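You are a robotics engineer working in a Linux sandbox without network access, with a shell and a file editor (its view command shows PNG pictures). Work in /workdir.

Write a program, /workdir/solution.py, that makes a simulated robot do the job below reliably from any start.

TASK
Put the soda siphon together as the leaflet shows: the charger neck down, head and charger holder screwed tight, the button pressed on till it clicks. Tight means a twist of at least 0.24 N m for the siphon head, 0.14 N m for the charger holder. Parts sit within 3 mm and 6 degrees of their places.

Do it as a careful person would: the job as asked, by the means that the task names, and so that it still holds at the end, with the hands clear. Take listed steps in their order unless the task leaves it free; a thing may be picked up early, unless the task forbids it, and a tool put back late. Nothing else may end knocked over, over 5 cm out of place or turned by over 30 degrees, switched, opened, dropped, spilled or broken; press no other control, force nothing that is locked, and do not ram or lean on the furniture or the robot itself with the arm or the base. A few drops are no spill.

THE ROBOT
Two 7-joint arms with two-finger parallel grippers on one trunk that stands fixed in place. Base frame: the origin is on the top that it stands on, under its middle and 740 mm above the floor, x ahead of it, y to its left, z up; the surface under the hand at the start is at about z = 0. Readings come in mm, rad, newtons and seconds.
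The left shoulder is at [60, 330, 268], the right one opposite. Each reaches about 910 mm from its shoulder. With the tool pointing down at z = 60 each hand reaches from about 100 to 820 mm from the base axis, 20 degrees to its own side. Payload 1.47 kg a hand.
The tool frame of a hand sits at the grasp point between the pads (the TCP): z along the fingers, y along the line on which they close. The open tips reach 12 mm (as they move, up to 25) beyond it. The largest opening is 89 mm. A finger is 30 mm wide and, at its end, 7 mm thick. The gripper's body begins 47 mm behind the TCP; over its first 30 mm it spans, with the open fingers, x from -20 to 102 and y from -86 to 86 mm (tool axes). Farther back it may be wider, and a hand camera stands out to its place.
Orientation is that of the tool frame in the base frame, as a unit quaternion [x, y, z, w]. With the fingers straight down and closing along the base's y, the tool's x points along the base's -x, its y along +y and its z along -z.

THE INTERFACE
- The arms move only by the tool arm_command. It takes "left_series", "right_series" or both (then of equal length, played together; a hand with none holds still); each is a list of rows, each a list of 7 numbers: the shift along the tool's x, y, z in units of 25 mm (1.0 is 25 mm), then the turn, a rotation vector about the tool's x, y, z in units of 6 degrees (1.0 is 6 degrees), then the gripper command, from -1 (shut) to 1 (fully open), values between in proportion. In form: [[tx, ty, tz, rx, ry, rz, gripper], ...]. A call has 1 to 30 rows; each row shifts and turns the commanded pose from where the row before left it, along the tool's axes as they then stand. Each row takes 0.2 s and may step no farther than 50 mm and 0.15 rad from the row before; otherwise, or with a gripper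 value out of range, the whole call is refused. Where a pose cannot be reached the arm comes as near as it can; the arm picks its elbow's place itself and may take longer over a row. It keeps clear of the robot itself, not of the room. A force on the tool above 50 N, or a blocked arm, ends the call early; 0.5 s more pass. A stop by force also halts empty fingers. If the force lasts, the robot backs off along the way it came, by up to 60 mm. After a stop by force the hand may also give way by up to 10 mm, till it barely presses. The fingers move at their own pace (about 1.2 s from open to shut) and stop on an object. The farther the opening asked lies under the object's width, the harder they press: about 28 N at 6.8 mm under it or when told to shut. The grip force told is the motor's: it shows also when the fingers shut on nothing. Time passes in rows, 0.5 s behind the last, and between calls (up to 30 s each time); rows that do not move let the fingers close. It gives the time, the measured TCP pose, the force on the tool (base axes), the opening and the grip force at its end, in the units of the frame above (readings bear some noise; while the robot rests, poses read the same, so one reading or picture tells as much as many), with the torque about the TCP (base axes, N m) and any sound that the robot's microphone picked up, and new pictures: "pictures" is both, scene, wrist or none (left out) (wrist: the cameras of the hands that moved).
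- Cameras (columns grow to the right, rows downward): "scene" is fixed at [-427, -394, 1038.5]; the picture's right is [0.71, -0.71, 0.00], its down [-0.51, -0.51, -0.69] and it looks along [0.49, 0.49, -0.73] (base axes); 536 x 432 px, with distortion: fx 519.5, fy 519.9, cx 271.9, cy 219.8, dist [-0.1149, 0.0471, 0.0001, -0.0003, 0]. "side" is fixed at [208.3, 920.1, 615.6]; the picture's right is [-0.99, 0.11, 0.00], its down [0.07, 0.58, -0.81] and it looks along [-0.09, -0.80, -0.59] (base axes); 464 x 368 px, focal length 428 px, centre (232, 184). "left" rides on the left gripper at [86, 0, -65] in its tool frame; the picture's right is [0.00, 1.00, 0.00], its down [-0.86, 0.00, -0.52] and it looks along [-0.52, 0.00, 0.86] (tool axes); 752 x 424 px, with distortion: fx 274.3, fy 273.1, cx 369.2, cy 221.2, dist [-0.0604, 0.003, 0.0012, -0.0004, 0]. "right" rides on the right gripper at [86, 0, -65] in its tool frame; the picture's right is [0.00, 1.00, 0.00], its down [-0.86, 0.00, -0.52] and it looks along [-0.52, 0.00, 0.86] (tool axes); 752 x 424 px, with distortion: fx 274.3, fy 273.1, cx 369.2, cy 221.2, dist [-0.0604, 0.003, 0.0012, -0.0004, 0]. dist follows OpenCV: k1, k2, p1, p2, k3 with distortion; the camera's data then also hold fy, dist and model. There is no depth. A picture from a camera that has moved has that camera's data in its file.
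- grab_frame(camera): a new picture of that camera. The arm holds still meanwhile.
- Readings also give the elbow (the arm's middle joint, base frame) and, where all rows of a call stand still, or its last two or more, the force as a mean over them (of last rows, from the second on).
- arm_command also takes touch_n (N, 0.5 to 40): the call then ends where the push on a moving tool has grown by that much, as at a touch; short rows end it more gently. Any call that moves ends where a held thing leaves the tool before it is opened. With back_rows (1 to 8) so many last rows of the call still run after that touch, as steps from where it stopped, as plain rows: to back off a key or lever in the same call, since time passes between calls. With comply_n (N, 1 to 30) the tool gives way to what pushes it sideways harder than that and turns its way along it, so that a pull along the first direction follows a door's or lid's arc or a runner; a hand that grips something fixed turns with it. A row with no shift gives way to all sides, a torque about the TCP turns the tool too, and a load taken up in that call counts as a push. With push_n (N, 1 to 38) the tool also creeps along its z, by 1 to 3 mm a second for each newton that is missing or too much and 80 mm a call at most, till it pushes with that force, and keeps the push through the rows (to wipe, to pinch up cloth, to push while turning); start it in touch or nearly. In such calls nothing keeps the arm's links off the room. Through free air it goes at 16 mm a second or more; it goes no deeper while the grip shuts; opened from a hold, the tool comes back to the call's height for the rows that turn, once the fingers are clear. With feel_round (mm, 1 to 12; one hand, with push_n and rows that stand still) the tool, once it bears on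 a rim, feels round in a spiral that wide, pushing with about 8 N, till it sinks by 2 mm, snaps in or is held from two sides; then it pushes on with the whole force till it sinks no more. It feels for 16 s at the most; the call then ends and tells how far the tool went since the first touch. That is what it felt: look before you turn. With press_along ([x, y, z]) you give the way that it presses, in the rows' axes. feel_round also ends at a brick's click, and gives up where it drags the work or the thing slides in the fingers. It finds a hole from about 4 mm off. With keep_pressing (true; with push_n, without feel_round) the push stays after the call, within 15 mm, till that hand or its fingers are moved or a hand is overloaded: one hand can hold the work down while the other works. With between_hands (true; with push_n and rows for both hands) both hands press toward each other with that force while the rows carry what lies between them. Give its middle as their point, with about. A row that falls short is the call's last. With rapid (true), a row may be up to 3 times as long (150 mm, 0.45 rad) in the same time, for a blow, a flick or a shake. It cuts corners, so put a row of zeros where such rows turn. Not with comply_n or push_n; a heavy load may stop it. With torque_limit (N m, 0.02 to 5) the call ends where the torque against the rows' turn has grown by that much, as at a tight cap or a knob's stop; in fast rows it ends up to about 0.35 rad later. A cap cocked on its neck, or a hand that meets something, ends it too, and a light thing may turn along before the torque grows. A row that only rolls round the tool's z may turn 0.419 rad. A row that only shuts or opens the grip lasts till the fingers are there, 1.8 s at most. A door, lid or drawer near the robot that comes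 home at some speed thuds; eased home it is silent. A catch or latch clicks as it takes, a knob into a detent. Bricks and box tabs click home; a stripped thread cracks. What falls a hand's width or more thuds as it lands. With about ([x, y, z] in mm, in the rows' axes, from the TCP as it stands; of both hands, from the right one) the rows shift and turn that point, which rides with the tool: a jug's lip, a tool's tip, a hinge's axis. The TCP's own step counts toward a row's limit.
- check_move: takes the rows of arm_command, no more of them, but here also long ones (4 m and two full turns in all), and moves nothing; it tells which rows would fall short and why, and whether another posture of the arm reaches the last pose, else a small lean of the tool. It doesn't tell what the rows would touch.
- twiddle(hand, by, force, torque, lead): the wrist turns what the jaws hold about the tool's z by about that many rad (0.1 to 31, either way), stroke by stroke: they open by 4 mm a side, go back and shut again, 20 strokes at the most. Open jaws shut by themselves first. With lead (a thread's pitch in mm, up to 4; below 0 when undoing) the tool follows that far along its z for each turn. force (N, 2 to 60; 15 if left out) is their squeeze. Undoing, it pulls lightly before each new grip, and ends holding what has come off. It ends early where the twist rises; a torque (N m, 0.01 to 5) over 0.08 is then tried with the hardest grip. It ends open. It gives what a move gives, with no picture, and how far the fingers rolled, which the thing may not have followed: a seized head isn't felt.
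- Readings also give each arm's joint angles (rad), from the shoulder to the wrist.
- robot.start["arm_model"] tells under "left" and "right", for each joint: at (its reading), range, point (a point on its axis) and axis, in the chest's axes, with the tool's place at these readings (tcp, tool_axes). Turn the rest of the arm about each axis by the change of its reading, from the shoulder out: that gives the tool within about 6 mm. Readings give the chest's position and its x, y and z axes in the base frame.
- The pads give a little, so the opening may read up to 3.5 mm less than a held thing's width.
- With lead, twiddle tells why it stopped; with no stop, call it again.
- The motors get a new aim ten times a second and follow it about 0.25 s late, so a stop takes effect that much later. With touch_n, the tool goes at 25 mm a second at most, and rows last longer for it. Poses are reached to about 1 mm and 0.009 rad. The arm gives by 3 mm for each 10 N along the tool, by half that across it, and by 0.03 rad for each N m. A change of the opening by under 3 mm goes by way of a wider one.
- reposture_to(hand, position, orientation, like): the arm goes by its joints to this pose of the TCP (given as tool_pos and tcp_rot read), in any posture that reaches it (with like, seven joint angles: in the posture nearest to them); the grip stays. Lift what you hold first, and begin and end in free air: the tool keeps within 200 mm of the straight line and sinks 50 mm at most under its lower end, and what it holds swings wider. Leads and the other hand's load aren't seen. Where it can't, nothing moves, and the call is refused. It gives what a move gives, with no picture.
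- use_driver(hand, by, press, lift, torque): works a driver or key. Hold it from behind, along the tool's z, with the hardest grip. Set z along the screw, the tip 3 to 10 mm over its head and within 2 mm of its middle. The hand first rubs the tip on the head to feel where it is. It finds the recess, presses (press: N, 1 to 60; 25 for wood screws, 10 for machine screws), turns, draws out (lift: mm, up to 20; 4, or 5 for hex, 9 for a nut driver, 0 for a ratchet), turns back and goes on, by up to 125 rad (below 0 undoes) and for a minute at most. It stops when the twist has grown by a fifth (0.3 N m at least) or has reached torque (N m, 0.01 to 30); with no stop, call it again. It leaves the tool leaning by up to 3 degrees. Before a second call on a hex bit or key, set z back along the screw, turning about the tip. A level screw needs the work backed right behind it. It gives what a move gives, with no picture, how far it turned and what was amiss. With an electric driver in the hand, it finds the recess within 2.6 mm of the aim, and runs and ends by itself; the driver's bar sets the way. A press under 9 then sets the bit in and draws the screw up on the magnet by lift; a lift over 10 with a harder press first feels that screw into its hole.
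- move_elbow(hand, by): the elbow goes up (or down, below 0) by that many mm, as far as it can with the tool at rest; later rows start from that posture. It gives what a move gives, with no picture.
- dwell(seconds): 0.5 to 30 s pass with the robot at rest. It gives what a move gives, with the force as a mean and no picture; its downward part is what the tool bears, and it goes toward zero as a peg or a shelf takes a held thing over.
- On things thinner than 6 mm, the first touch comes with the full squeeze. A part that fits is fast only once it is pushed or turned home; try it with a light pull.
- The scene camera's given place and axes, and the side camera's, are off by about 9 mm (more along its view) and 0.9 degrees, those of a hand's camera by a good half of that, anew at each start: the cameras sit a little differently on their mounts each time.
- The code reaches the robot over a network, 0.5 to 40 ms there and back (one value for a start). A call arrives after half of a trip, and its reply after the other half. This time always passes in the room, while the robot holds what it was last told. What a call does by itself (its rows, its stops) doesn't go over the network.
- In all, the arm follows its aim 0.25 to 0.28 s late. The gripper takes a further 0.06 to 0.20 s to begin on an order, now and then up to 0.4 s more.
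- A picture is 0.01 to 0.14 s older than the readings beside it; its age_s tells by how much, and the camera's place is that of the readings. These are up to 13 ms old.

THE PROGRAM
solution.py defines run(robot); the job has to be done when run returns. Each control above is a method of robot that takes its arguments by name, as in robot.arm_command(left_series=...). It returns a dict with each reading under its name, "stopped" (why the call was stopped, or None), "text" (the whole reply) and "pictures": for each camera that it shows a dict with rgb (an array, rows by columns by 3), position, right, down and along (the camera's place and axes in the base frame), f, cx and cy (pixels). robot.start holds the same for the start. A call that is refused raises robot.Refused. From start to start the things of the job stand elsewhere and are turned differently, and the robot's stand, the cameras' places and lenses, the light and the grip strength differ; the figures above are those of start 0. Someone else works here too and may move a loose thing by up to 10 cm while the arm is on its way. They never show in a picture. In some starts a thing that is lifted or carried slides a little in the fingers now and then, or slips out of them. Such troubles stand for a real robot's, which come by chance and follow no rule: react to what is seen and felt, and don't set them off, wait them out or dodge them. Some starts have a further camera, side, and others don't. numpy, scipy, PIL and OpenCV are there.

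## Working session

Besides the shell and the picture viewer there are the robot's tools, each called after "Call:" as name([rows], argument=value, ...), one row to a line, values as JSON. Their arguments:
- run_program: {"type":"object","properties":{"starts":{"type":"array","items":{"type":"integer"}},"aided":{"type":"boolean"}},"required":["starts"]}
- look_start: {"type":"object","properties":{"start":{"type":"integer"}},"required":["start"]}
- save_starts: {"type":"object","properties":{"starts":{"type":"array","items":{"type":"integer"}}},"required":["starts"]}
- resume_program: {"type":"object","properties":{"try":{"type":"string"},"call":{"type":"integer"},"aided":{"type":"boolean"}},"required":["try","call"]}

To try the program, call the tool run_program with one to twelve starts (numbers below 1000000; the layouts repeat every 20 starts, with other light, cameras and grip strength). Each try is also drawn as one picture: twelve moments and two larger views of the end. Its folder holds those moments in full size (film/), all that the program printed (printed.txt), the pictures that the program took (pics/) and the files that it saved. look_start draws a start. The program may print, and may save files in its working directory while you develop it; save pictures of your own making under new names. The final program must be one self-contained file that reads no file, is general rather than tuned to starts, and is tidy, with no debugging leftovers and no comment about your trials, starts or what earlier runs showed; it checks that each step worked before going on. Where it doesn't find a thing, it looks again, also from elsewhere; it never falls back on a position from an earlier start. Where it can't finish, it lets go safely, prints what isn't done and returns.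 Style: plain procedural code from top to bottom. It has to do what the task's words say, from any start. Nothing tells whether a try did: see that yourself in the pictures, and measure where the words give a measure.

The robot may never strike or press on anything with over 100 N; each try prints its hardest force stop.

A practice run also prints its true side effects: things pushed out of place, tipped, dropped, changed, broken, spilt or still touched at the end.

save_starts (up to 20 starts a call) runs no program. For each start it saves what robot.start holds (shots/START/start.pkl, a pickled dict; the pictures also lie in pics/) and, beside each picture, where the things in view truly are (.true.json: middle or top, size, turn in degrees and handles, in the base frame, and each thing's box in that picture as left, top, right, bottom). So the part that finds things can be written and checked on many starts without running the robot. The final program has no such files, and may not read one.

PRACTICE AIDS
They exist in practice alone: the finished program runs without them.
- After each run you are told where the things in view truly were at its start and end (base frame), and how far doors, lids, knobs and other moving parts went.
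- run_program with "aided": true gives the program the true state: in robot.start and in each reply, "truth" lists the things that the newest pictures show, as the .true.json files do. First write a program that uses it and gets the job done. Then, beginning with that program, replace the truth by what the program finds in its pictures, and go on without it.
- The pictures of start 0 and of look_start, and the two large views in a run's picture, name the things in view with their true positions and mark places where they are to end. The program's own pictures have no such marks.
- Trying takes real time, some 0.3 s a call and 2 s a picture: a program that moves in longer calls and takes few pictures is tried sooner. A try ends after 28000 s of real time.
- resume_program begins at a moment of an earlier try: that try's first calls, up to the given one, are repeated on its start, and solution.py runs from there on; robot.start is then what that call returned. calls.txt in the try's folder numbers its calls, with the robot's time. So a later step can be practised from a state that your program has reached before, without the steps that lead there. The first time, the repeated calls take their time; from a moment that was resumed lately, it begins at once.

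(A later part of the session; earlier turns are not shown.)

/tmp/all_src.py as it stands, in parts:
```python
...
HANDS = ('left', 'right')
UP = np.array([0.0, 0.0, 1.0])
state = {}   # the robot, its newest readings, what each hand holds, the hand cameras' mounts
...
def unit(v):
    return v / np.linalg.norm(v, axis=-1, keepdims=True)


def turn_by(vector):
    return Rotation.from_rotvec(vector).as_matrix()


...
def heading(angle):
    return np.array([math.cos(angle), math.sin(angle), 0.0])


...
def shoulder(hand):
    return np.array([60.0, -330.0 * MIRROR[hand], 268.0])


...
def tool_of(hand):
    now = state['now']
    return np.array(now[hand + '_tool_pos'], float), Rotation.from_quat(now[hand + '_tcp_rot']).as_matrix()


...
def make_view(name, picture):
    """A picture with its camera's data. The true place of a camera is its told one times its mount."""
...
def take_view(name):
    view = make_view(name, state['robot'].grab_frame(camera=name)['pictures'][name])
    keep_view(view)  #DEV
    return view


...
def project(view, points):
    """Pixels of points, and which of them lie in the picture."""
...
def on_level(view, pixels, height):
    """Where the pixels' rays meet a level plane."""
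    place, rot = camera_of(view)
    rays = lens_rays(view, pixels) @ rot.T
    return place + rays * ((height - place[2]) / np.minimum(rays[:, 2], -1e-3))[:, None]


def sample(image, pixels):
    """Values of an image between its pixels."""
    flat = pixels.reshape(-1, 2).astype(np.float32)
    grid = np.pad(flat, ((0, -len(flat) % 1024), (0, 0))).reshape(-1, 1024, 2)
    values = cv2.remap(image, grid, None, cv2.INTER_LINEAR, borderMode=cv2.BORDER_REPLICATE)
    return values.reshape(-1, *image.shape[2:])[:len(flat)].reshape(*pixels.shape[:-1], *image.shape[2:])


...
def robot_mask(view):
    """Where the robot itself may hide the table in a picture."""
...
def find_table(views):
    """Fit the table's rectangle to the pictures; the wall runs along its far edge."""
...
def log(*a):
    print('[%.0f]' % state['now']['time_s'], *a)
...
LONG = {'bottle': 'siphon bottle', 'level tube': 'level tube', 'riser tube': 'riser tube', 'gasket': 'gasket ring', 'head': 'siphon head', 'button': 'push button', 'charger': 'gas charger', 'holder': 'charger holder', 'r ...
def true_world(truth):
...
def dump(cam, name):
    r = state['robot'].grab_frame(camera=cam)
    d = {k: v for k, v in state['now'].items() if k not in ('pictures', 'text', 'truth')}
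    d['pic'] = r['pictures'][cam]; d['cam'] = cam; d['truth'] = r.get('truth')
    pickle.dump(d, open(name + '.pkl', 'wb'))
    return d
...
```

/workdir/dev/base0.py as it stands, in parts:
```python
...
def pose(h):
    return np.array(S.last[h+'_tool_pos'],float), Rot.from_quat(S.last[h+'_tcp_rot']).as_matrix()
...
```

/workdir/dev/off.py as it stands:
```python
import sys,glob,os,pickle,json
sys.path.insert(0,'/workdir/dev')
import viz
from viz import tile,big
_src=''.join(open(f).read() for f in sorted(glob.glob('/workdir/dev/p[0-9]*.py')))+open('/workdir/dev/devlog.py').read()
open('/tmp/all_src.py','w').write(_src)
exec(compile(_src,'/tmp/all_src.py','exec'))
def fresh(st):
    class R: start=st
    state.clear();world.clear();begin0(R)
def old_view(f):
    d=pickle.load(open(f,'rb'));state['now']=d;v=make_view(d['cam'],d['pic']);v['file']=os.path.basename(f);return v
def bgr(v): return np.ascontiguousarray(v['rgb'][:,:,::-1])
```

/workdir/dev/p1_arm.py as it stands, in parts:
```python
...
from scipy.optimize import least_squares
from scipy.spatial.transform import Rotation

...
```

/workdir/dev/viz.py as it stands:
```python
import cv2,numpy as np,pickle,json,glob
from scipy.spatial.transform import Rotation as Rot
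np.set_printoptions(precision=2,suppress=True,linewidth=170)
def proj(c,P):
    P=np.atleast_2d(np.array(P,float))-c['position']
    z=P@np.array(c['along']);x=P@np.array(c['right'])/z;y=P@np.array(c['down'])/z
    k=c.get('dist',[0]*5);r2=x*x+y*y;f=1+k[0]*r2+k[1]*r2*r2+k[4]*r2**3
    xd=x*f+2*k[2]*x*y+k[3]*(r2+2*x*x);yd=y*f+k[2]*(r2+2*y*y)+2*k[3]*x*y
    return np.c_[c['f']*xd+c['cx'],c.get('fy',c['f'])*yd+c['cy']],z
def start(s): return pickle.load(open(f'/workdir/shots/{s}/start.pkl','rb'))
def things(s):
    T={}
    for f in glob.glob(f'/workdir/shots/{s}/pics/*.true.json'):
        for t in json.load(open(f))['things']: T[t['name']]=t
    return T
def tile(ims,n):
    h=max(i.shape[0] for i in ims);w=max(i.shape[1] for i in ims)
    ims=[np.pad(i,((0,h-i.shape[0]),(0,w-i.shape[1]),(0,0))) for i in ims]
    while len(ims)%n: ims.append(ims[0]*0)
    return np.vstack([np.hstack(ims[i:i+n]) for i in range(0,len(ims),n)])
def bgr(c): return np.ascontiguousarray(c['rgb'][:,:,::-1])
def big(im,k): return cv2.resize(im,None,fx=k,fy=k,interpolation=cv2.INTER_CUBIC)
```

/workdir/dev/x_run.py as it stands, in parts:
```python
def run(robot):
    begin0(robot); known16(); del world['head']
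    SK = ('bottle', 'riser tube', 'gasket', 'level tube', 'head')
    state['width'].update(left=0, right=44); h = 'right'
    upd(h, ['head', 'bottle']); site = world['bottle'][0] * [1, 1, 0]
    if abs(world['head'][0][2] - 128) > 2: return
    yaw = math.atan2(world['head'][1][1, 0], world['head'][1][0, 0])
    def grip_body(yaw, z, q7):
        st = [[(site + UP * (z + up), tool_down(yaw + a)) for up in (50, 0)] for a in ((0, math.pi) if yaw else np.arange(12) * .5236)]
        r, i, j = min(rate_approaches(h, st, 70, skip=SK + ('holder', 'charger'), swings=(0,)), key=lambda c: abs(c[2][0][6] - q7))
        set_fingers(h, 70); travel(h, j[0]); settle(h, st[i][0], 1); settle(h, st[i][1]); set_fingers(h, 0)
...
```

View /workdir/start0/pics/000_scene.png

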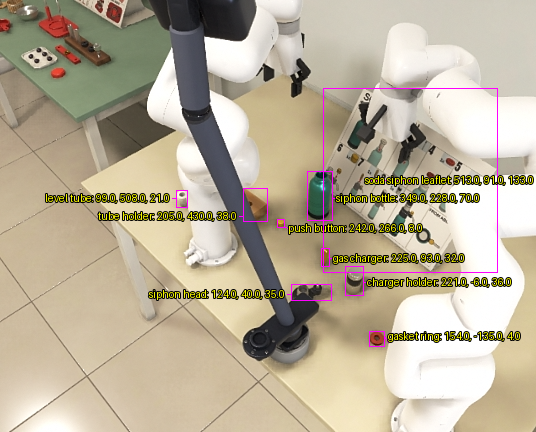

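View /workdir/start0/pics/000_right.png

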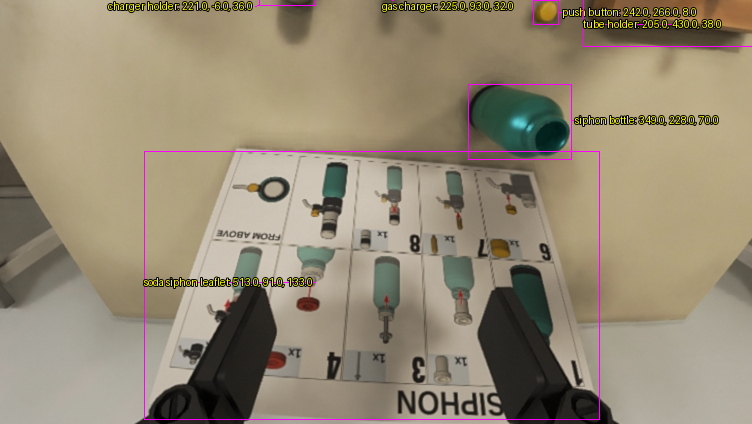

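```bash
cd /workdir && cat > /tmp/t1.py <<'E'
import sys; sys.path.insert(0,'/workdir/dev')
from off import *
import off
def start_views(s):
    st=viz.start(s); fresh(st)
    return [make_view(n,p) for n,p in st['pictures'].items()]
def draw_table(v):
    im=bgr(v).copy(); c,ax=state['table']
    for a,b in (((1,1),(1,-1)),((1,-1),(-1,-1)),((-1,-1),(-1,1)),((-1,1),(1,1))):
        P=np.linspace([a[0]*425,a[1]*650,0],[b[0]*425,b[1]*650,0],60)@ax.T+c
        px,ok=project(v,P)
        for p in px[ok]: cv2.circle(im,tuple(int(x) for x in p),2,(255,0,255),-1)
    return im
if __name__=='__main__':
    rows=[]
    for s in map(int,sys.argv[1:]):
        vs=start_views(s); find_table(vs)
        ims=[draw_table(v) for v in vs]
        ims=[cv2.resize(i,None,fx=280/i.shape[0],fy=280/i.shape[0],interpolation=cv2.INTER_AREA) for i in ims]
        r=np.hstack(ims); cv2.putText(r,str(s),(5,25),0,.9,(0,0,255),2); rows.append(r)
    cv2.imwrite('/workdir/v/a.png',tile(rows,1))
E
python /tmp/t1.py 4 33 39 9 17
```

```text
(no output)
```

View /workdir/v/a.png

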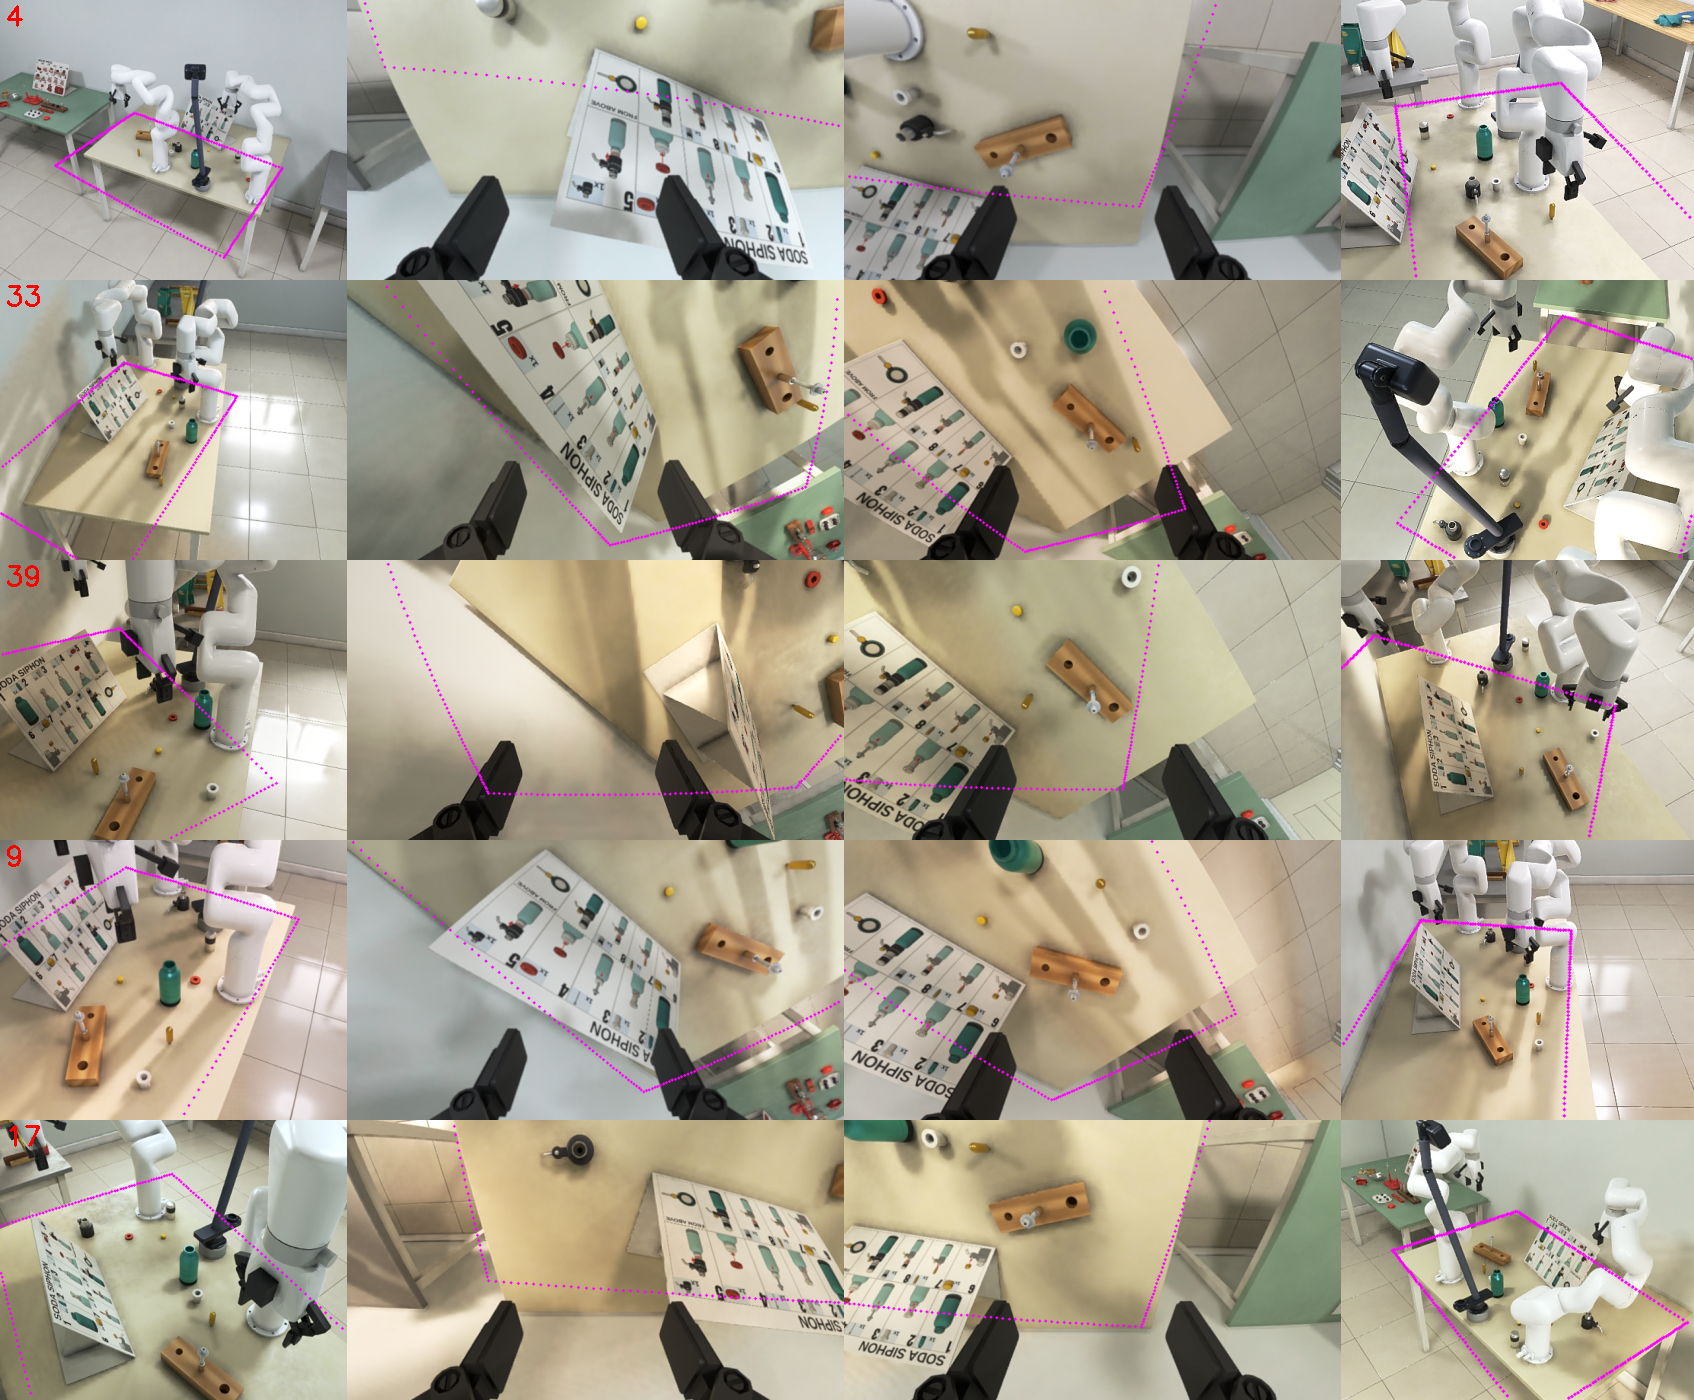

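```bash
cd /workdir && cat > dev/p3_table.py <<'E'


# ---------------------------------------------------------------- the table and the wall behind it

TABLE_SIZE = (850.0, 1300.0)


def log_colours(view):
    if 'logs' not in view:
        view['logs'] = np.log(view['rgb'].astype(np.float32) + 12)
    return view['logs']


def table_edgels(view):
    """Bits of edge where the table's yellow ends: their places on its level, outward directions and weights."""
    logs = cv2.GaussianBlur(log_colours(view), (0, 0), 1.5)
    yellow = logs @ np.array([0.5, 0.5, -1.0], np.float32)
    slope = np.stack([cv2.Scharr(yellow, -1, 1, 0), cv2.Scharr(yellow, -1, 0, 1)], -1) / 32
    ridge = cv2.Canny(*[(slope[..., i] * 20000).astype(np.int16) for i in (0, 1)], 100, 200, L2gradient=True) > 0
    pixels = np.argwhere(ridge & ~robot_mask(view))[:, ::-1].astype(float)
    strength = np.linalg.norm(sample(slope, pixels), axis=1)
    inward = unit(sample(cv2.GaussianBlur(slope, (0, 0), 1.5), pixels))
    inside = sample(logs, pixels + 4 * inward)
    red, yellow = inside[:, 0] - inside[:, 1], inside[:, 1] - inside[:, 2]
    like = (inside.mean(1) > 4.2) & (red > -0.07) & (red < 0.22) & (yellow > 0.08) & (yellow < 0.55)
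    places = on_level(view, pixels, 0.0)
    along = on_level(view, pixels + inward @ [[0, -1], [1, 0]], 0.0) - places
    weights = like * np.minimum(strength / 0.02, 1) * np.sqrt(np.minimum(np.linalg.norm(along, axis=1), 4))
    keep = (weights > 0) & (np.linalg.norm(places, axis=1) < 1350)
    return np.column_stack([places[:, :2], np.arctan2(along[:, 1], along[:, 0]) + math.pi / 2, weights])[keep]


def find_table(views):
    """Fit the table's rectangle to its edges in the pictures; the wall runs along the far edge."""
    edgels = np.vstack([table_edgels(view) for view in views])
    state['edgels'] = edgels  #DEV
    bins = np.arange(-1400.0, 1401, 5)
    best = -np.inf
    for yaw in np.radians(np.arange(-65, 65.1, 0.5)):
        score, centre = 0.0, np.zeros(3)
        for angle, size in zip((yaw, yaw + math.pi / 2), TABLE_SIZE):
            agree = np.cos(edgels[:, 2] - angle)
            out = edgels[:, :2] @ heading(angle)[:2] - np.sign(agree) * size / 2
            votes = np.histogram(out, bins, weights=edgels[:, 3] * np.exp((np.abs(agree) - 1) / 0.01))[0]
            votes = ndimage.gaussian_filter1d(votes, 2.0) - ndimage.gaussian_filter1d(votes, 12.0)
            for hand in HANDS:
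                votes[np.abs(bins[1:] - shoulder(hand) @ heading(angle)) > size / 2 - 20] = -np.inf
            score, centre = score + votes.max(), centre + heading(angle) * (bins[votes.argmax()] + 2.5)
        if score > best:
            best, state['table'] = score, (centre, turn_by(UP * yaw))
    state['table score'] = best  #DEV
E
cat > /tmp/t2.py <<'E'
from t1 import *
import time
res={}
for s in range(40):
    vs=start_views(s); t=time.time(); find_table(vs); dt=time.time()-t
    def d():
        c,ax=state['table']; return '%6.1f far %4.0f side %5.0f sc %4.0f'%(np.degrees(np.arctan2(ax[1,0],ax[0,0])),c@ax[:,0]+425,c@ax[:,1],state['table score'])
    a=d(); find_table([v for v in vs if v['name']!='side']); b=d()
    find_table([v for v in vs if v['name'] in HANDS]); c=d()
    res[s]='%2d %s | %s | %s %.1fs'%(s,a,b,c,dt)
for s in range(20): print(res[s]); print(res[s+20])
E
cd /tmp && python t2.py
```

```text
 0    0.0 far  782 side   162 sc  193 |   -3.0 far  412 side   192 sc  162 |   -3.5 far  412 side   197 sc  149 1.6s
20    0.0 far  782 side   158 sc  195 |   -2.0 far  418 side   178 sc  163 |    0.0 far  778 side   158 sc  138 0.9s
 1    1.5 far  432 side  -178 sc  207 |    2.0 far  428 side  -188 sc  173 |    2.0 far  428 side  -183 sc  153 1.9s
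21    1.0 far  422 side  -152 sc  171 |    1.0 far  422 side  -152 sc  141 |    1.0 far  758 side  -152 sc  111 0.6s
 2  -45.0 far  542 side   308 sc  263 |  -44.0 far  542 side   302 sc  156 |  -44.5 far  532 side   307 sc  125 1.2s
22  -45.5 far  522 side   302 sc  132 |  -45.5 far  522 side   302 sc  131 |  -45.0 far  528 side   298 sc   97 0.8s
 3    0.0 far  772 side  -162 sc  156 |   -0.5 far  772 side  -158 sc  146 |   21.5 far  292 side  -338 sc  115 1.0s
23    0.5 far  782 side  -158 sc  186 |    0.5 far  782 side  -158 sc  170 |    0.5 far  782 side  -158 sc  170 0.7s
 4    0.0 far  772 side   248 sc  160 |    0.0 far  772 side   248 sc  160 |    0.0 far  772 side   242 sc  110 0.8s
24    0.5 far  768 side   237 sc  189 |    1.0 far  768 side   233 sc  123 |    1.0 far  768 side   238 sc  109 0.7s
 5  -10.5 far  478 side   -78 sc  165 |  -10.5 far  478 side   -78 sc  131 |  -10.0 far  472 side   -83 sc   90 1.0s
25   -1.0 far  778 side  -128 sc  121 |   -1.0 far  778 side  -128 sc  119 |   -1.0 far  778 side  -128 sc  121 0.5s
 6  -45.0 far  522 side   402 sc  257 |  -45.0 far  522 side   402 sc  254 |  -45.0 far  522 side   402 sc  230 1.3s
26  -45.0 far  528 side   423 sc  212 |  -45.0 far  528 side   423 sc  186 |  -45.5 far  518 side   428 sc  139 0.9s
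 7    0.5 far  777 side  -252 sc  355 |    0.0 far  782 side  -262 sc  247 |    1.0 far  768 side  -272 sc  187 1.1s
27    0.5 far  397 side  -248 sc  266 |    0.5 far  397 side  -248 sc  213 |    0.5 far  397 side  -248 sc  151 1.0s
 8    0.0 far  728 side  -208 sc  294 |    0.0 far  732 side  -208 sc  239 |   -0.5 far  732 side  -208 sc  155 1.1s
28    0.0 far  722 side  -218 sc  210 |    0.0 far  722 side  -218 sc  142 |    0.0 far  722 side  -202 sc  123 1.3s
 9  -44.0 far  578 side   352 sc  181 |  -37.0 far  308 side  -212 sc  172 |  -36.5 far  312 side  -222 sc  147 1.1s
29  -44.5 far  578 side   377 sc  161 |  -37.0 far  292 side   348 sc  143 |  -37.0 far  298 side   348 sc   87 1.2s
10    0.0 far  772 side  -112 sc  266 |    0.5 far  772 side  -112 sc  136 |    0.5 far  778 side  -112 sc  115 0.9s
30   -0.5 far  778 side   -98 sc  270 |   -0.5 far  772 side   -98 sc  180 |    0.0 far  768 side  -102 sc  148 1.0s
11  -37.5 far  268 side   352 sc  171 |  -37.5 far  268 side   352 sc  140 |  -44.5 far  532 side   398 sc  143 0.8s
31  -37.5 far  268 side   322 sc  147 |  -37.5 far  268 side  -298 sc  123 |  -46.0 far  532 side   398 sc  107 0.9s
12  -44.5 far  588 side   348 sc  196 |  -40.0 far  292 side   308 sc  144 |  -44.5 far  592 side   342 sc  140 1.0s
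32  -39.5 far  293 side   332 sc  185 |  -39.5 far  292 side   338 sc  157 |  -39.5 far  292 side   338 sc  151 1.2s
13  -45.0 far  578 side   348 sc  116 |  -45.5 far  572 side   352 sc  114 |  -45.5 far  572 side   352 sc   99 0.7s
33  -44.5 far  582 side   332 sc  296 |  -45.0 far  582 side   338 sc  288 |  -44.5 far  582 side   332 sc  184 1.1s
14   -1.0 far  782 side  -142 sc  160 |   -0.5 far  778 side  -152 sc  144 |   -0.5 far  778 side  -152 sc  145 1.0s
34  -19.0 far  448 side    48 sc  197 |  -19.0 far  448 side    52 sc  146 |  -19.0 far  448 side    52 sc   96 0.7s
15  -45.5 far  588 side   358 sc  172 |  -45.5 far  588 side   358 sc  148 |  -37.5 far  282 side   328 sc  123 0.9s
35  -44.5 far  578 side   347 sc  174 |  -45.0 far  582 side   348 sc  150 |  -44.5 far  582 side   347 sc  153 0.7s
16   11.0 far  432 side   -38 sc  200 |   11.0 far  432 side   -38 sc  156 |    0.0 far  778 side    48 sc  141 1.2s
36    0.0 far  772 side    42 sc  158 |    0.5 far  778 side    37 sc  142 |    0.5 far  778 side    37 sc  131 1.0s
17   -9.5 far  402 side   133 sc  139 |    0.0 far  772 side    52 sc  147 |    0.0 far  772 side    52 sc  141 1.1s
37    0.0 far  778 side    48 sc  227 |    0.0 far  778 side    48 sc  204 |    0.0 far  778 side    48 sc  209 1.1s
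18   45.0 far  582 side  -358 sc  169 |   45.0 far  582 side  -358 sc  141 |   45.0 far  582 side  -358 sc  138 0.9s
38   44.0 far  568 side  -342 sc   98 |   45.5 far  572 side  -353 sc   93 |   45.5 far  572 side  -353 sc   97 0.6s
19  -44.0 far  588 side   342 sc  297 |  -44.0 far  588 side   342 sc  255 |  -44.0 far  588 side   342 sc  188 0.8s
39  -44.5 far  588 side   357 sc  385 |  -44.5 far  588 side   357 sc  269 |  -44.5 far  588 side   357 sc  234 1.1s
```

```bash
cd /workdir && python - <<'E'
import re
s=open('dev/p3_table.py').read()
s=s.replace("""            for hand in HANDS:
                votes[np.abs(bins[1:] - shoulder(hand) @ heading(angle)) > size / 2 - 20] = -np.inf
""","""            for stands_on_it in (shoulder('left'), shoulder('right'), 480 * heading(yaw)):
                votes[np.abs(bins[1:] - stands_on_it @ heading(angle)) > size / 2 - 20] = -np.inf
""")
open('dev/p3_table.py','w').write(s)
E
cd /tmp && python t2.py
```

```text
 0    0.0 far  782 side   162 sc  193 |   -1.0 far  772 side   172 sc  161 |   -1.0 far  772 side   172 sc  147 1.1s
20    0.0 far  782 side   158 sc  195 |    0.0 far  778 side   158 sc  144 |    0.0 far  778 side   158 sc  138 0.9s
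 1   -0.5 far  788 side  -158 sc  171 |   -0.5 far  788 side  -158 sc  153 |    0.0 far  778 side  -162 sc  143 1.2s
21   -0.5 far  772 side  -142 sc  116 |    1.0 far  758 side  -152 sc  112 |    1.0 far  758 side  -152 sc  111 0.9s
 2  -45.0 far  542 side   308 sc  263 |  -44.0 far  542 side   302 sc  156 |  -44.5 far  532 side   307 sc  125 0.8s
22  -45.5 far  522 side   302 sc  132 |  -45.5 far  522 side   302 sc  131 |  -45.0 far  528 side   298 sc   97 0.9s
 3    0.0 far  772 side  -162 sc  156 |   -0.5 far  772 side  -158 sc  146 |    0.0 far  778 side  -162 sc  110 0.7s
23    0.5 far  782 side  -158 sc  186 |    0.5 far  782 side  -158 sc  170 |    0.5 far  782 side  -158 sc  170 0.9s
 4    0.0 far  772 side   248 sc  160 |    0.0 far  772 side   248 sc  160 |    0.0 far  772 side   242 sc  110 0.6s
24    0.5 far  768 side   237 sc  189 |    1.0 far  768 side   233 sc  123 |    1.0 far  768 side   238 sc  109 0.8s
 5    1.5 far  772 side  -168 sc  141 |    1.0 far  778 side  -162 sc  106 |    1.5 far  772 side  -168 sc   88 0.8s
25   -1.0 far  778 side  -128 sc  121 |   -1.0 far  778 side  -128 sc  119 |   -1.0 far  778 side  -128 sc  121 0.5s
 6  -45.0 far  522 side   402 sc  257 |  -45.0 far  522 side   402 sc  254 |  -45.0 far  522 side   402 sc  230 0.9s
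26  -45.0 far  528 side   423 sc  212 |  -45.0 far  528 side   423 sc  186 |  -45.5 far  518 side   428 sc  139 0.9s
 7    0.5 far  777 side  -252 sc  355 |    0.0 far  782 side  -262 sc  247 |    1.0 far  768 side  -272 sc  187 0.8s
27   -0.5 far  788 side  -242 sc  256 |    0.0 far  792 side  -242 sc  197 |    0.0 far  758 side  -242 sc  145 0.7s
 8    0.0 far  728 side  -208 sc  294 |    0.0 far  732 side  -208 sc  239 |   -0.5 far  732 side  -208 sc  155 0.7s
28    0.0 far  722 side  -218 sc  210 |    0.0 far  722 side  -218 sc  142 |    0.0 far  722 side  -202 sc  123 0.9s
 9  -44.0 far  578 side   352 sc  181 |   53.0 far  532 side   343 sc  165 |   53.5 far  522 side   338 sc  138 0.8s
29  -44.5 far  578 side   377 sc  161 |   53.0 far  547 side   358 sc  139 |   53.0 far  502 side   352 sc   82 1.0s
10    0.0 far  772 side  -112 sc  266 |    0.5 far  772 side  -112 sc  136 |    0.5 far  778 side  -112 sc  115 0.9s
30   -0.5 far  778 side   -98 sc  270 |   -0.5 far  772 side   -98 sc  180 |    0.0 far  768 side  -102 sc  148 0.9s
11   53.0 far  572 side   378 sc  158 |  -44.0 far  533 side   392 sc  137 |  -44.5 far  532 side   398 sc  143 0.8s
31   53.5 far  572 side   378 sc  138 |   53.0 far  577 side   378 sc  113 |  -46.0 far  532 side   398 sc  107 1.2s
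12  -44.5 far  588 side   348 sc  196 |  -44.5 far  592 side   348 sc  144 |  -44.5 far  592 side   342 sc  140 0.7s
32   51.0 far  582 side   352 sc  171 |   50.5 far  588 side   358 sc  143 |   50.5 far  502 side   358 sc  136 1.1s
13  -45.0 far  578 side   348 sc  116 |  -45.5 far  572 side   352 sc  114 |  -45.5 far  572 side   352 sc   99 0.5s
33  -44.5 far  582 side   332 sc  296 |  -45.0 far  582 side   338 sc  288 |  -44.5 far  582 side   332 sc  184 1.2s
14   -1.0 far  782 side  -142 sc  160 |   -0.5 far  778 side  -152 sc  144 |   -0.5 far  778 side  -152 sc  145 0.6s
34   -0.5 far  788 side  -158 sc  144 |   -0.5 far  788 side  -128 sc  144 |   -0.5 far  782 side  -158 sc   94 1.0s
15  -45.5 far  588 side   358 sc  172 |  -45.5 far  588 side   358 sc  148 |   52.5 far  498 side   368 sc  114 0.6s
35  -44.5 far  578 side   347 sc  174 |  -45.0 far  582 side   348 sc  150 |  -44.5 far  582 side   347 sc  153 0.8s
16    0.0 far  778 side    48 sc  152 |    0.0 far  778 side    48 sc  150 |    0.0 far  778 side    48 sc  141 1.2s
36    0.0 far  772 side    42 sc  158 |    0.5 far  778 side    37 sc  142 |    0.5 far  778 side    37 sc  131 1.1s
17    0.0 far  772 side    52 sc  137 |    0.0 far  772 side    52 sc  147 |    0.0 far  772 side    52 sc  141 1.2s
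37    0.0 far  778 side    48 sc  227 |    0.0 far  778 side    48 sc  204 |    0.0 far  778 side    48 sc  209 1.5s
18   45.0 far  582 side  -358 sc  169 |   45.0 far  582 side  -358 sc  141 |   45.0 far  582 side  -358 sc  138 0.7s
38   44.0 far  568 side  -342 sc   98 |   45.5 far  572 side  -353 sc   93 |   45.5 far  572 side  -353 sc   97 0.8s
19  -44.0 far  588 side   342 sc  297 |  -44.0 far  588 side   342 sc  255 |  -44.0 far  588 side   342 sc  188 0.7s
39  -44.5 far  588 side   357 sc  385 |  -44.5 far  588 side   357 sc  269 |  -44.5 far  588 side   357 sc  234 1.1s
```

```bash
cd /workdir && python - <<'E'
s=open('dev/p3_table.py').read()
s=s.replace("np.sqrt(np.minimum(np.linalg.norm(along, axis=1), 4))","np.minimum(np.linalg.norm(along, axis=1), 5)")
s=s.replace("""    state['edgels'] = edgels  #DEV
""","""    spots = np.column_stack([edgels[:, :2], 100 * np.cos(edgels[:, 2]), 100 * np.sin(edgels[:, 2])])
    crowds = np.array([edgels[near, 3].sum() for near in cKDTree(spots).query_ball_point(spots, 30)])
    edgels[:, 3] /= np.sqrt(np.maximum(crowds / 40, 1)) ** POW
    state['edgels'] = edgels  #DEV
""")
s=s.replace("def log_colours","POW=2\ndef log_colours")
open('dev/p3_table.py','w').write(s)
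s=open('dev/p1_arm.py').read()
s=s.replace("from scipy.spatial.transform","from scipy.spatial import cKDTree\nfrom scipy.spatial.transform")
open('dev/p1_arm.py','w').write(s)
E
cd /tmp && python t2.py
```

```text
 0    0.0 far  782 side   162 sc  149 |    0.5 far  788 side   162 sc  128 |   -1.0 far  772 side   172 sc  123 2.1s
20    0.0 far  782 side   158 sc  189 |    0.0 far  778 side   158 sc  130 |    0.0 far  778 side   158 sc  129 1.2s
 1    1.0 far  792 side  -172 sc  124 |    0.5 far  798 side  -168 sc  121 |    0.0 far  778 side  -162 sc  120 2.5s
21   -0.5 far  772 side  -142 sc  111 |    1.0 far  758 side  -152 sc  108 |    1.0 far  758 side  -152 sc  114 1.0s
 2  -45.0 far  542 side   308 sc  226 |  -44.0 far  542 side   302 sc  143 |  -44.5 far  528 side   307 sc  107 1.1s
22  -45.5 far  522 side   302 sc  100 |  -45.5 far  522 side   302 sc  101 |  -45.5 far  528 side   302 sc   70 1.4s
 3    0.0 far  772 side  -162 sc  146 |   -0.5 far  772 side  -158 sc  137 |    0.0 far  778 side  -162 sc  111 1.2s
23    0.5 far  782 side  -158 sc  156 |    0.5 far  782 side  -158 sc  134 |    0.5 far  782 side  -158 sc  134 1.5s
 4    0.0 far  772 side   252 sc  170 |    0.0 far  772 side   252 sc  170 |   -0.5 far  772 side   252 sc  111 0.9s
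24    0.5 far  768 side   237 sc  201 |    1.0 far  768 side   233 sc  142 |    1.0 far  768 side   233 sc  120 1.4s
 5    1.0 far  778 side  -162 sc  138 |    1.0 far  778 side  -162 sc  132 |    1.5 far  772 side  -168 sc  101 1.6s
25   -1.0 far  778 side  -128 sc  110 |   -1.0 far  778 side  -128 sc  113 |   -1.0 far  778 side  -128 sc  119 0.9s
 6  -45.5 far  522 side   408 sc  202 |  -45.5 far  522 side   408 sc  194 |  -45.0 far  522 side   402 sc  161 1.7s
26  -44.5 far  532 side   422 sc  198 |  -44.5 far  532 side   422 sc  189 |  -45.5 far  518 side   428 sc  131 1.7s
 7    0.0 far  778 side  -248 sc  246 |   -1.0 far  792 side  -242 sc  189 |    1.0 far  768 side  -258 sc  209 1.5s
27   -0.5 far  788 side  -242 sc  183 |    0.0 far  788 side  -242 sc  158 |    0.0 far  758 side  -242 sc  139 1.4s
 8    0.0 far  728 side  -208 sc  232 |    0.0 far  728 side  -208 sc  198 |   -0.5 far  732 side  -202 sc  145 1.4s
28    0.0 far  722 side  -222 sc  174 |    0.0 far  722 side  -228 sc  140 |    0.0 far  722 side  -202 sc  132 1.9s
 9  -45.0 far  568 side   358 sc  183 |  -45.0 far  582 side   358 sc  102 |  -45.0 far  582 side   358 sc   88 1.5s
29  -45.0 far  572 side   378 sc  171 |  -43.5 far  578 side   313 sc   58 |  -45.0 far  578 side   323 sc   58 1.7s
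10    0.5 far  768 side  -112 sc  209 |    0.5 far  772 side  -112 sc  138 |    0.5 far  778 side  -112 sc  115 1.8s
30   -0.5 far  778 side   -98 sc  195 |   -0.5 far  772 side   -98 sc  171 |    0.0 far  768 side  -102 sc  135 1.9s
11  -44.0 far  533 side   392 sc  116 |  -43.5 far  528 side   393 sc  102 |  -44.5 far  532 side   398 sc  113 1.6s
31  -46.0 far  528 side   398 sc   83 |  -46.0 far  528 side   398 sc   84 |  -46.0 far  532 side   398 sc   91 2.0s
12  -44.5 far  588 side   348 sc  143 |  -44.5 far  588 side   348 sc  122 |  -44.5 far  592 side   342 sc  116 1.5s
32  -45.0 far  578 side   358 sc  127 |  -45.5 far  572 side   358 sc  106 |  -45.0 far  578 side   358 sc   94 2.2s
13  -45.0 far  578 side   348 sc   83 |  -45.5 far  572 side   352 sc   80 |  -45.5 far  572 side   352 sc   80 0.8s
33  -44.5 far  582 side   332 sc  221 |  -44.5 far  582 side   332 sc  218 |  -44.5 far  582 side   332 sc  147 1.6s
14   -1.0 far  782 side  -142 sc  118 |   -0.5 far  778 side  -152 sc  118 |   -0.5 far  778 side  -152 sc  122 1.0s
34   -0.5 far  788 side  -158 sc  142 |   -0.5 far  788 side  -128 sc  140 |   -0.5 far  782 side  -128 sc  104 1.2s
15  -45.5 far  588 side   358 sc  158 |  -45.0 far  592 side   358 sc  147 |  -45.5 far  582 side   358 sc   94 1.2s
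35  -44.5 far  578 side   347 sc  135 |  -46.0 far  588 side   352 sc  114 |  -44.5 far  582 side   347 sc  116 1.1s
16    0.0 far  778 side    52 sc  147 |    0.0 far  778 side    52 sc  143 |    0.0 far  778 side    52 sc  129 2.4s
36    0.0 far  772 side    42 sc  127 |    0.5 far  778 side    37 sc  111 |    0.5 far  778 side    37 sc   95 1.4s
17    0.0 far  772 side    52 sc  135 |    0.0 far  772 side    52 sc  161 |    0.0 far  772 side    52 sc  155 1.4s
37    0.5 far  772 side    42 sc  158 |    0.0 far  778 side    48 sc  158 |    0.0 far  778 side    48 sc  190 1.7s
18   46.0 far  582 side  -362 sc  160 |   46.0 far  582 side  -362 sc  120 |   45.0 far  582 side  -358 sc  110 0.9s
38   47.5 far  578 side  -362 sc   80 |   47.5 far  578 side  -362 sc   82 |   45.5 far  572 side  -353 sc   78 0.7s
19  -44.0 far  588 side   342 sc  228 |  -44.0 far  588 side   342 sc  226 |  -44.0 far  588 side   342 sc  157 0.9s
39  -44.5 far  588 side   357 sc  221 |  -44.5 far  582 side   357 sc  200 |  -44.5 far  588 side   357 sc  172 1.9s
```

```bash
cd /workdir && python - <<'E'
s=open('dev/p3_table.py').read()
s=s.replace("np.sqrt(np.maximum(crowds / 40, 1)) ** POW","np.maximum(crowds / 40, 1)").replace("POW=2\n","")
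open('dev/p3_table.py','w').write(s)
E
cat > /tmp/t3.py <<'E'
from t1 import *
ims=[]; tabs={}
COL={'bottle':(110,110,20),'level tube':(160,160,160),'gasket':(0,0,255),'head':(0,0,0),'button':(0,220,255),'charger':(0,120,190),'holder':(255,100,100)}
for s in range(20):
    vs=start_views(s); find_table(vs); tabs[s]=state['table']
    W=true_world(list(viz.things(s).values())); 
    for k,v in true_world(list(viz.things(s+20).values())).items(): W.setdefault(k,v)
    k=.23; im=np.full((290,370,3),255,np.uint8); f=lambda p:(int(185-p[1]*k),int(215-p[0]*k))
    def rect(pose,a,b,c): cv2.polylines(im,[np.array([f(pose[0]+pose[1]@[i*a/2,j*b/2,0]) for i,j in((1,1),(1,-1),(-1,-1),(-1,1))])],True,c,1)
    rect(state['table'],850,1300,(0,150,150))
    if 'leaflet' in W: rect(W['leaflet'],420,193,(200,0,200))
    if 'rack' in W: rect(W['rack'],220,70,(30,90,160))
    for p,r in(((60,330),50),((60,-330),50),((0,0),50)): cv2.circle(im,f(p),int(r*k),(120,120,120),1)
    for n,c in COL.items():
        if n in W: cv2.circle(im,f(W[n][0]),7 if n=='bottle' else 4,c,-1)
    for h in HANDS: cv2.drawMarker(im,f(tool_of(h)[0]),(0,160,0),cv2.MARKER_CROSS,8)
    cv2.putText(im,str(s)+' '+','.join(n[:3] for n in COL if n not in W),(5,285),0,.6,(0,0,0),1); ims.append(im)
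pickle.dump(tabs,open('/workdir/dev/tabs.pkl','wb'))
cv2.imwrite('/workdir/v/a.png',tile(ims,5))
E
cd /tmp && python t3.py
```

```text
(no output)
```

View /workdir/v/a.png

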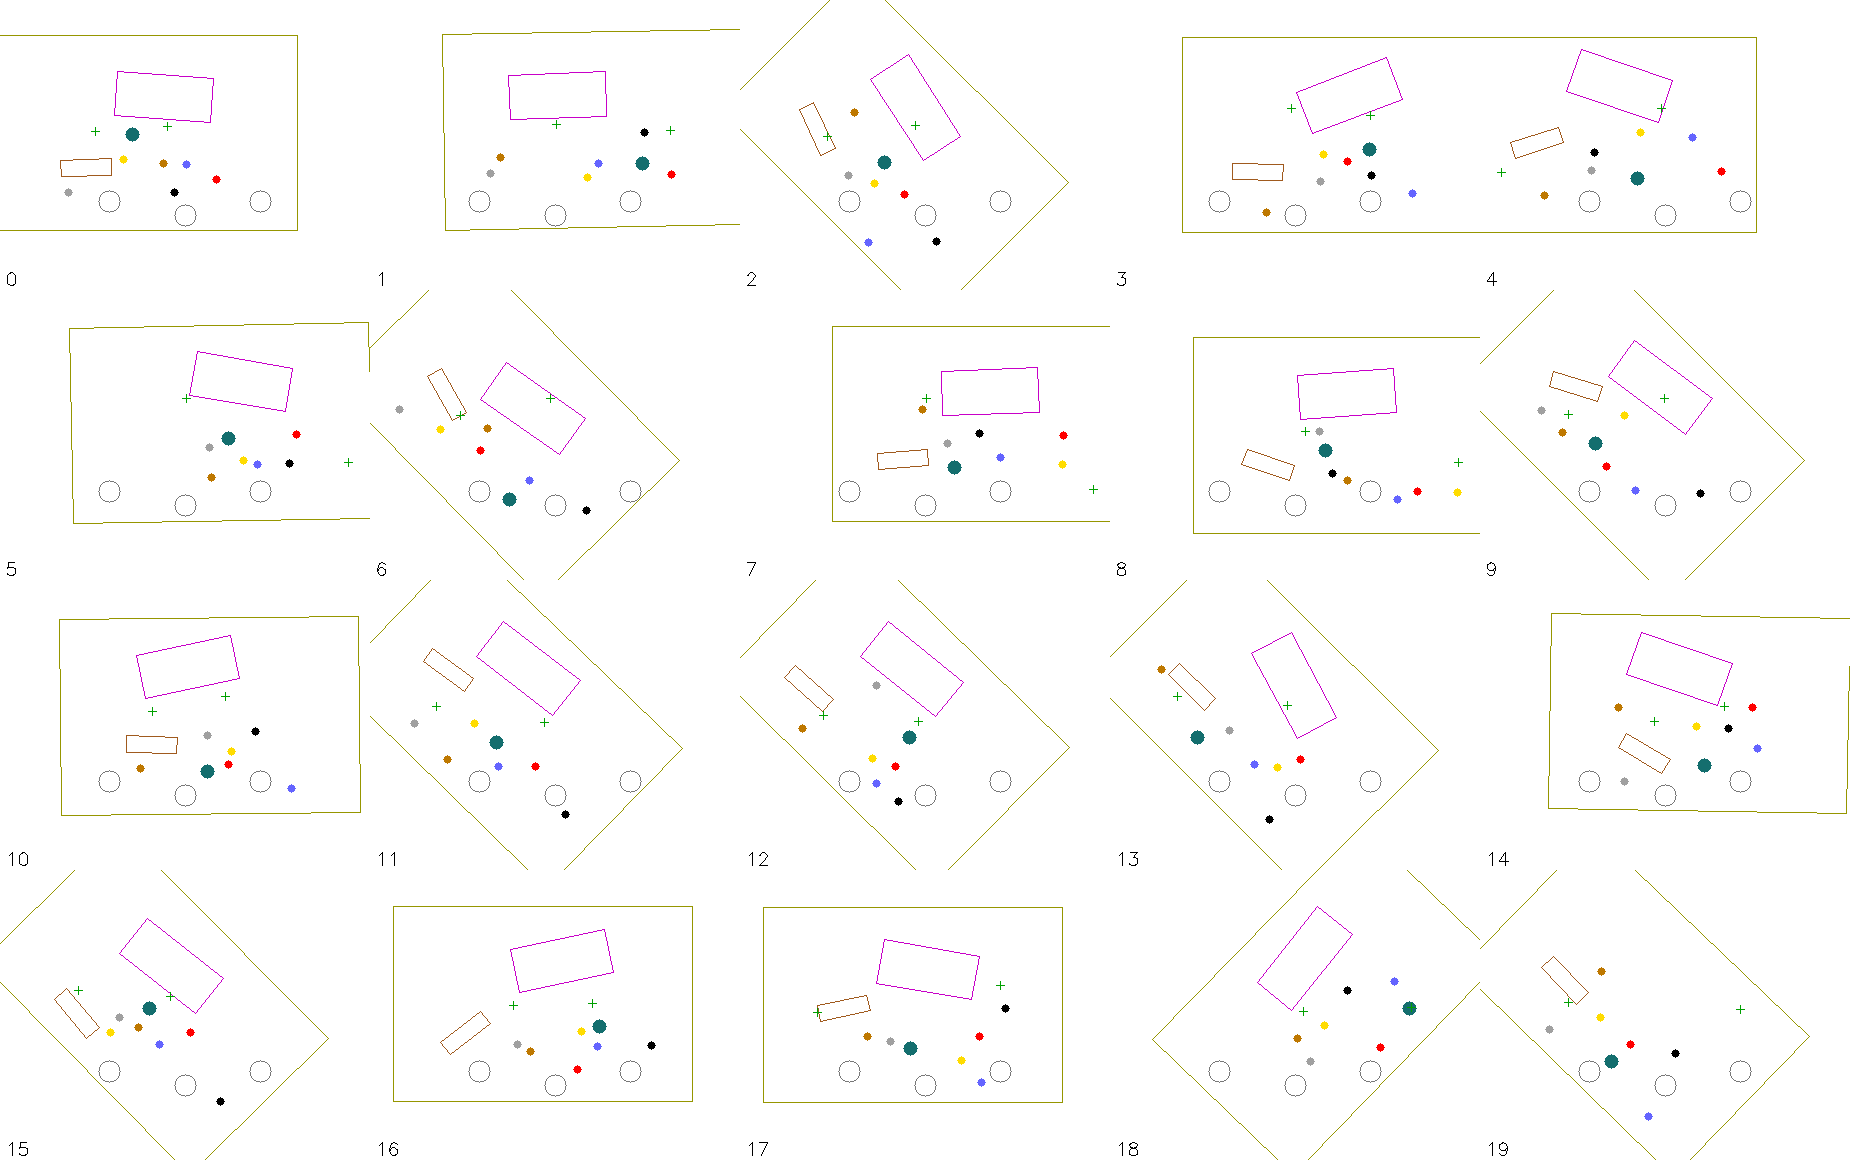

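```bash
cd /workdir && cat > /tmp/t4.py <<'E'
from t1 import *
for s in (1,21,5,25,18,38,19,39):
    T=viz.things(s); print(s,[(k,v['centre'],v['size']) for k,v in T.items() if k not in LONG.values() or k in('riser tube','tube holder','soda siphon leaflet')])
E
cd /tmp; python t4.py; python t1.py 1 5 18 19
```

```text
1 [('riser tube', [114.0, 131.0, 74.0], [26.0, 26.0, 136.0]), ('soda siphon leaflet', [519.0, -11.0, 133.0], [420.0, 193.0, 265.0])]
21 [('riser tube', [114.0, 131.0, 74.0], [26.0, 26.0, 136.0]), ('soda siphon leaflet', [519.0, -11.0, 133.0], [420.0, 193.0, 265.0])]
5 [('riser tube', [174.0, 153.0, 74.0], [26.0, 26.0, 136.0]), ('soda siphon leaflet', [536.0, -245.0, 133.0], [420.0, 193.0, 265.0])]
25 [('riser tube', [174.0, 153.0, 74.0], [26.0, 26.0, 136.0]), ('soda siphon leaflet', [536.0, -245.0, 133.0], [420.0, 193.0, 265.0])]
18 [('riser tube', [91.0, -175.0, 74.0], [26.0, 26.0, 136.0]), ('soda siphon leaflet', [550.0, -42.0, 133.0], [420.0, 193.0, 265.0])]
38 [('riser tube', [91.0, -175.0, 74.0], [26.0, 26.0, 136.0]), ('soda siphon leaflet', [550.0, -42.0, 133.0], [420.0, 193.0, 265.0])]
19 [('riser tube', [455.0, 434.0, 74.0], [26.0, 26.0, 136.0]), ('tube holder', [455.0, 434.0, 38.0], [220.0, 70.0, 75.0])]
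39 [('riser tube', [455.0, 434.0, 74.0], [26.0, 26.0, 136.0]), ('tube holder', [455.0, 434.0, 38.0], [220.0, 70.0, 75.0])]
```

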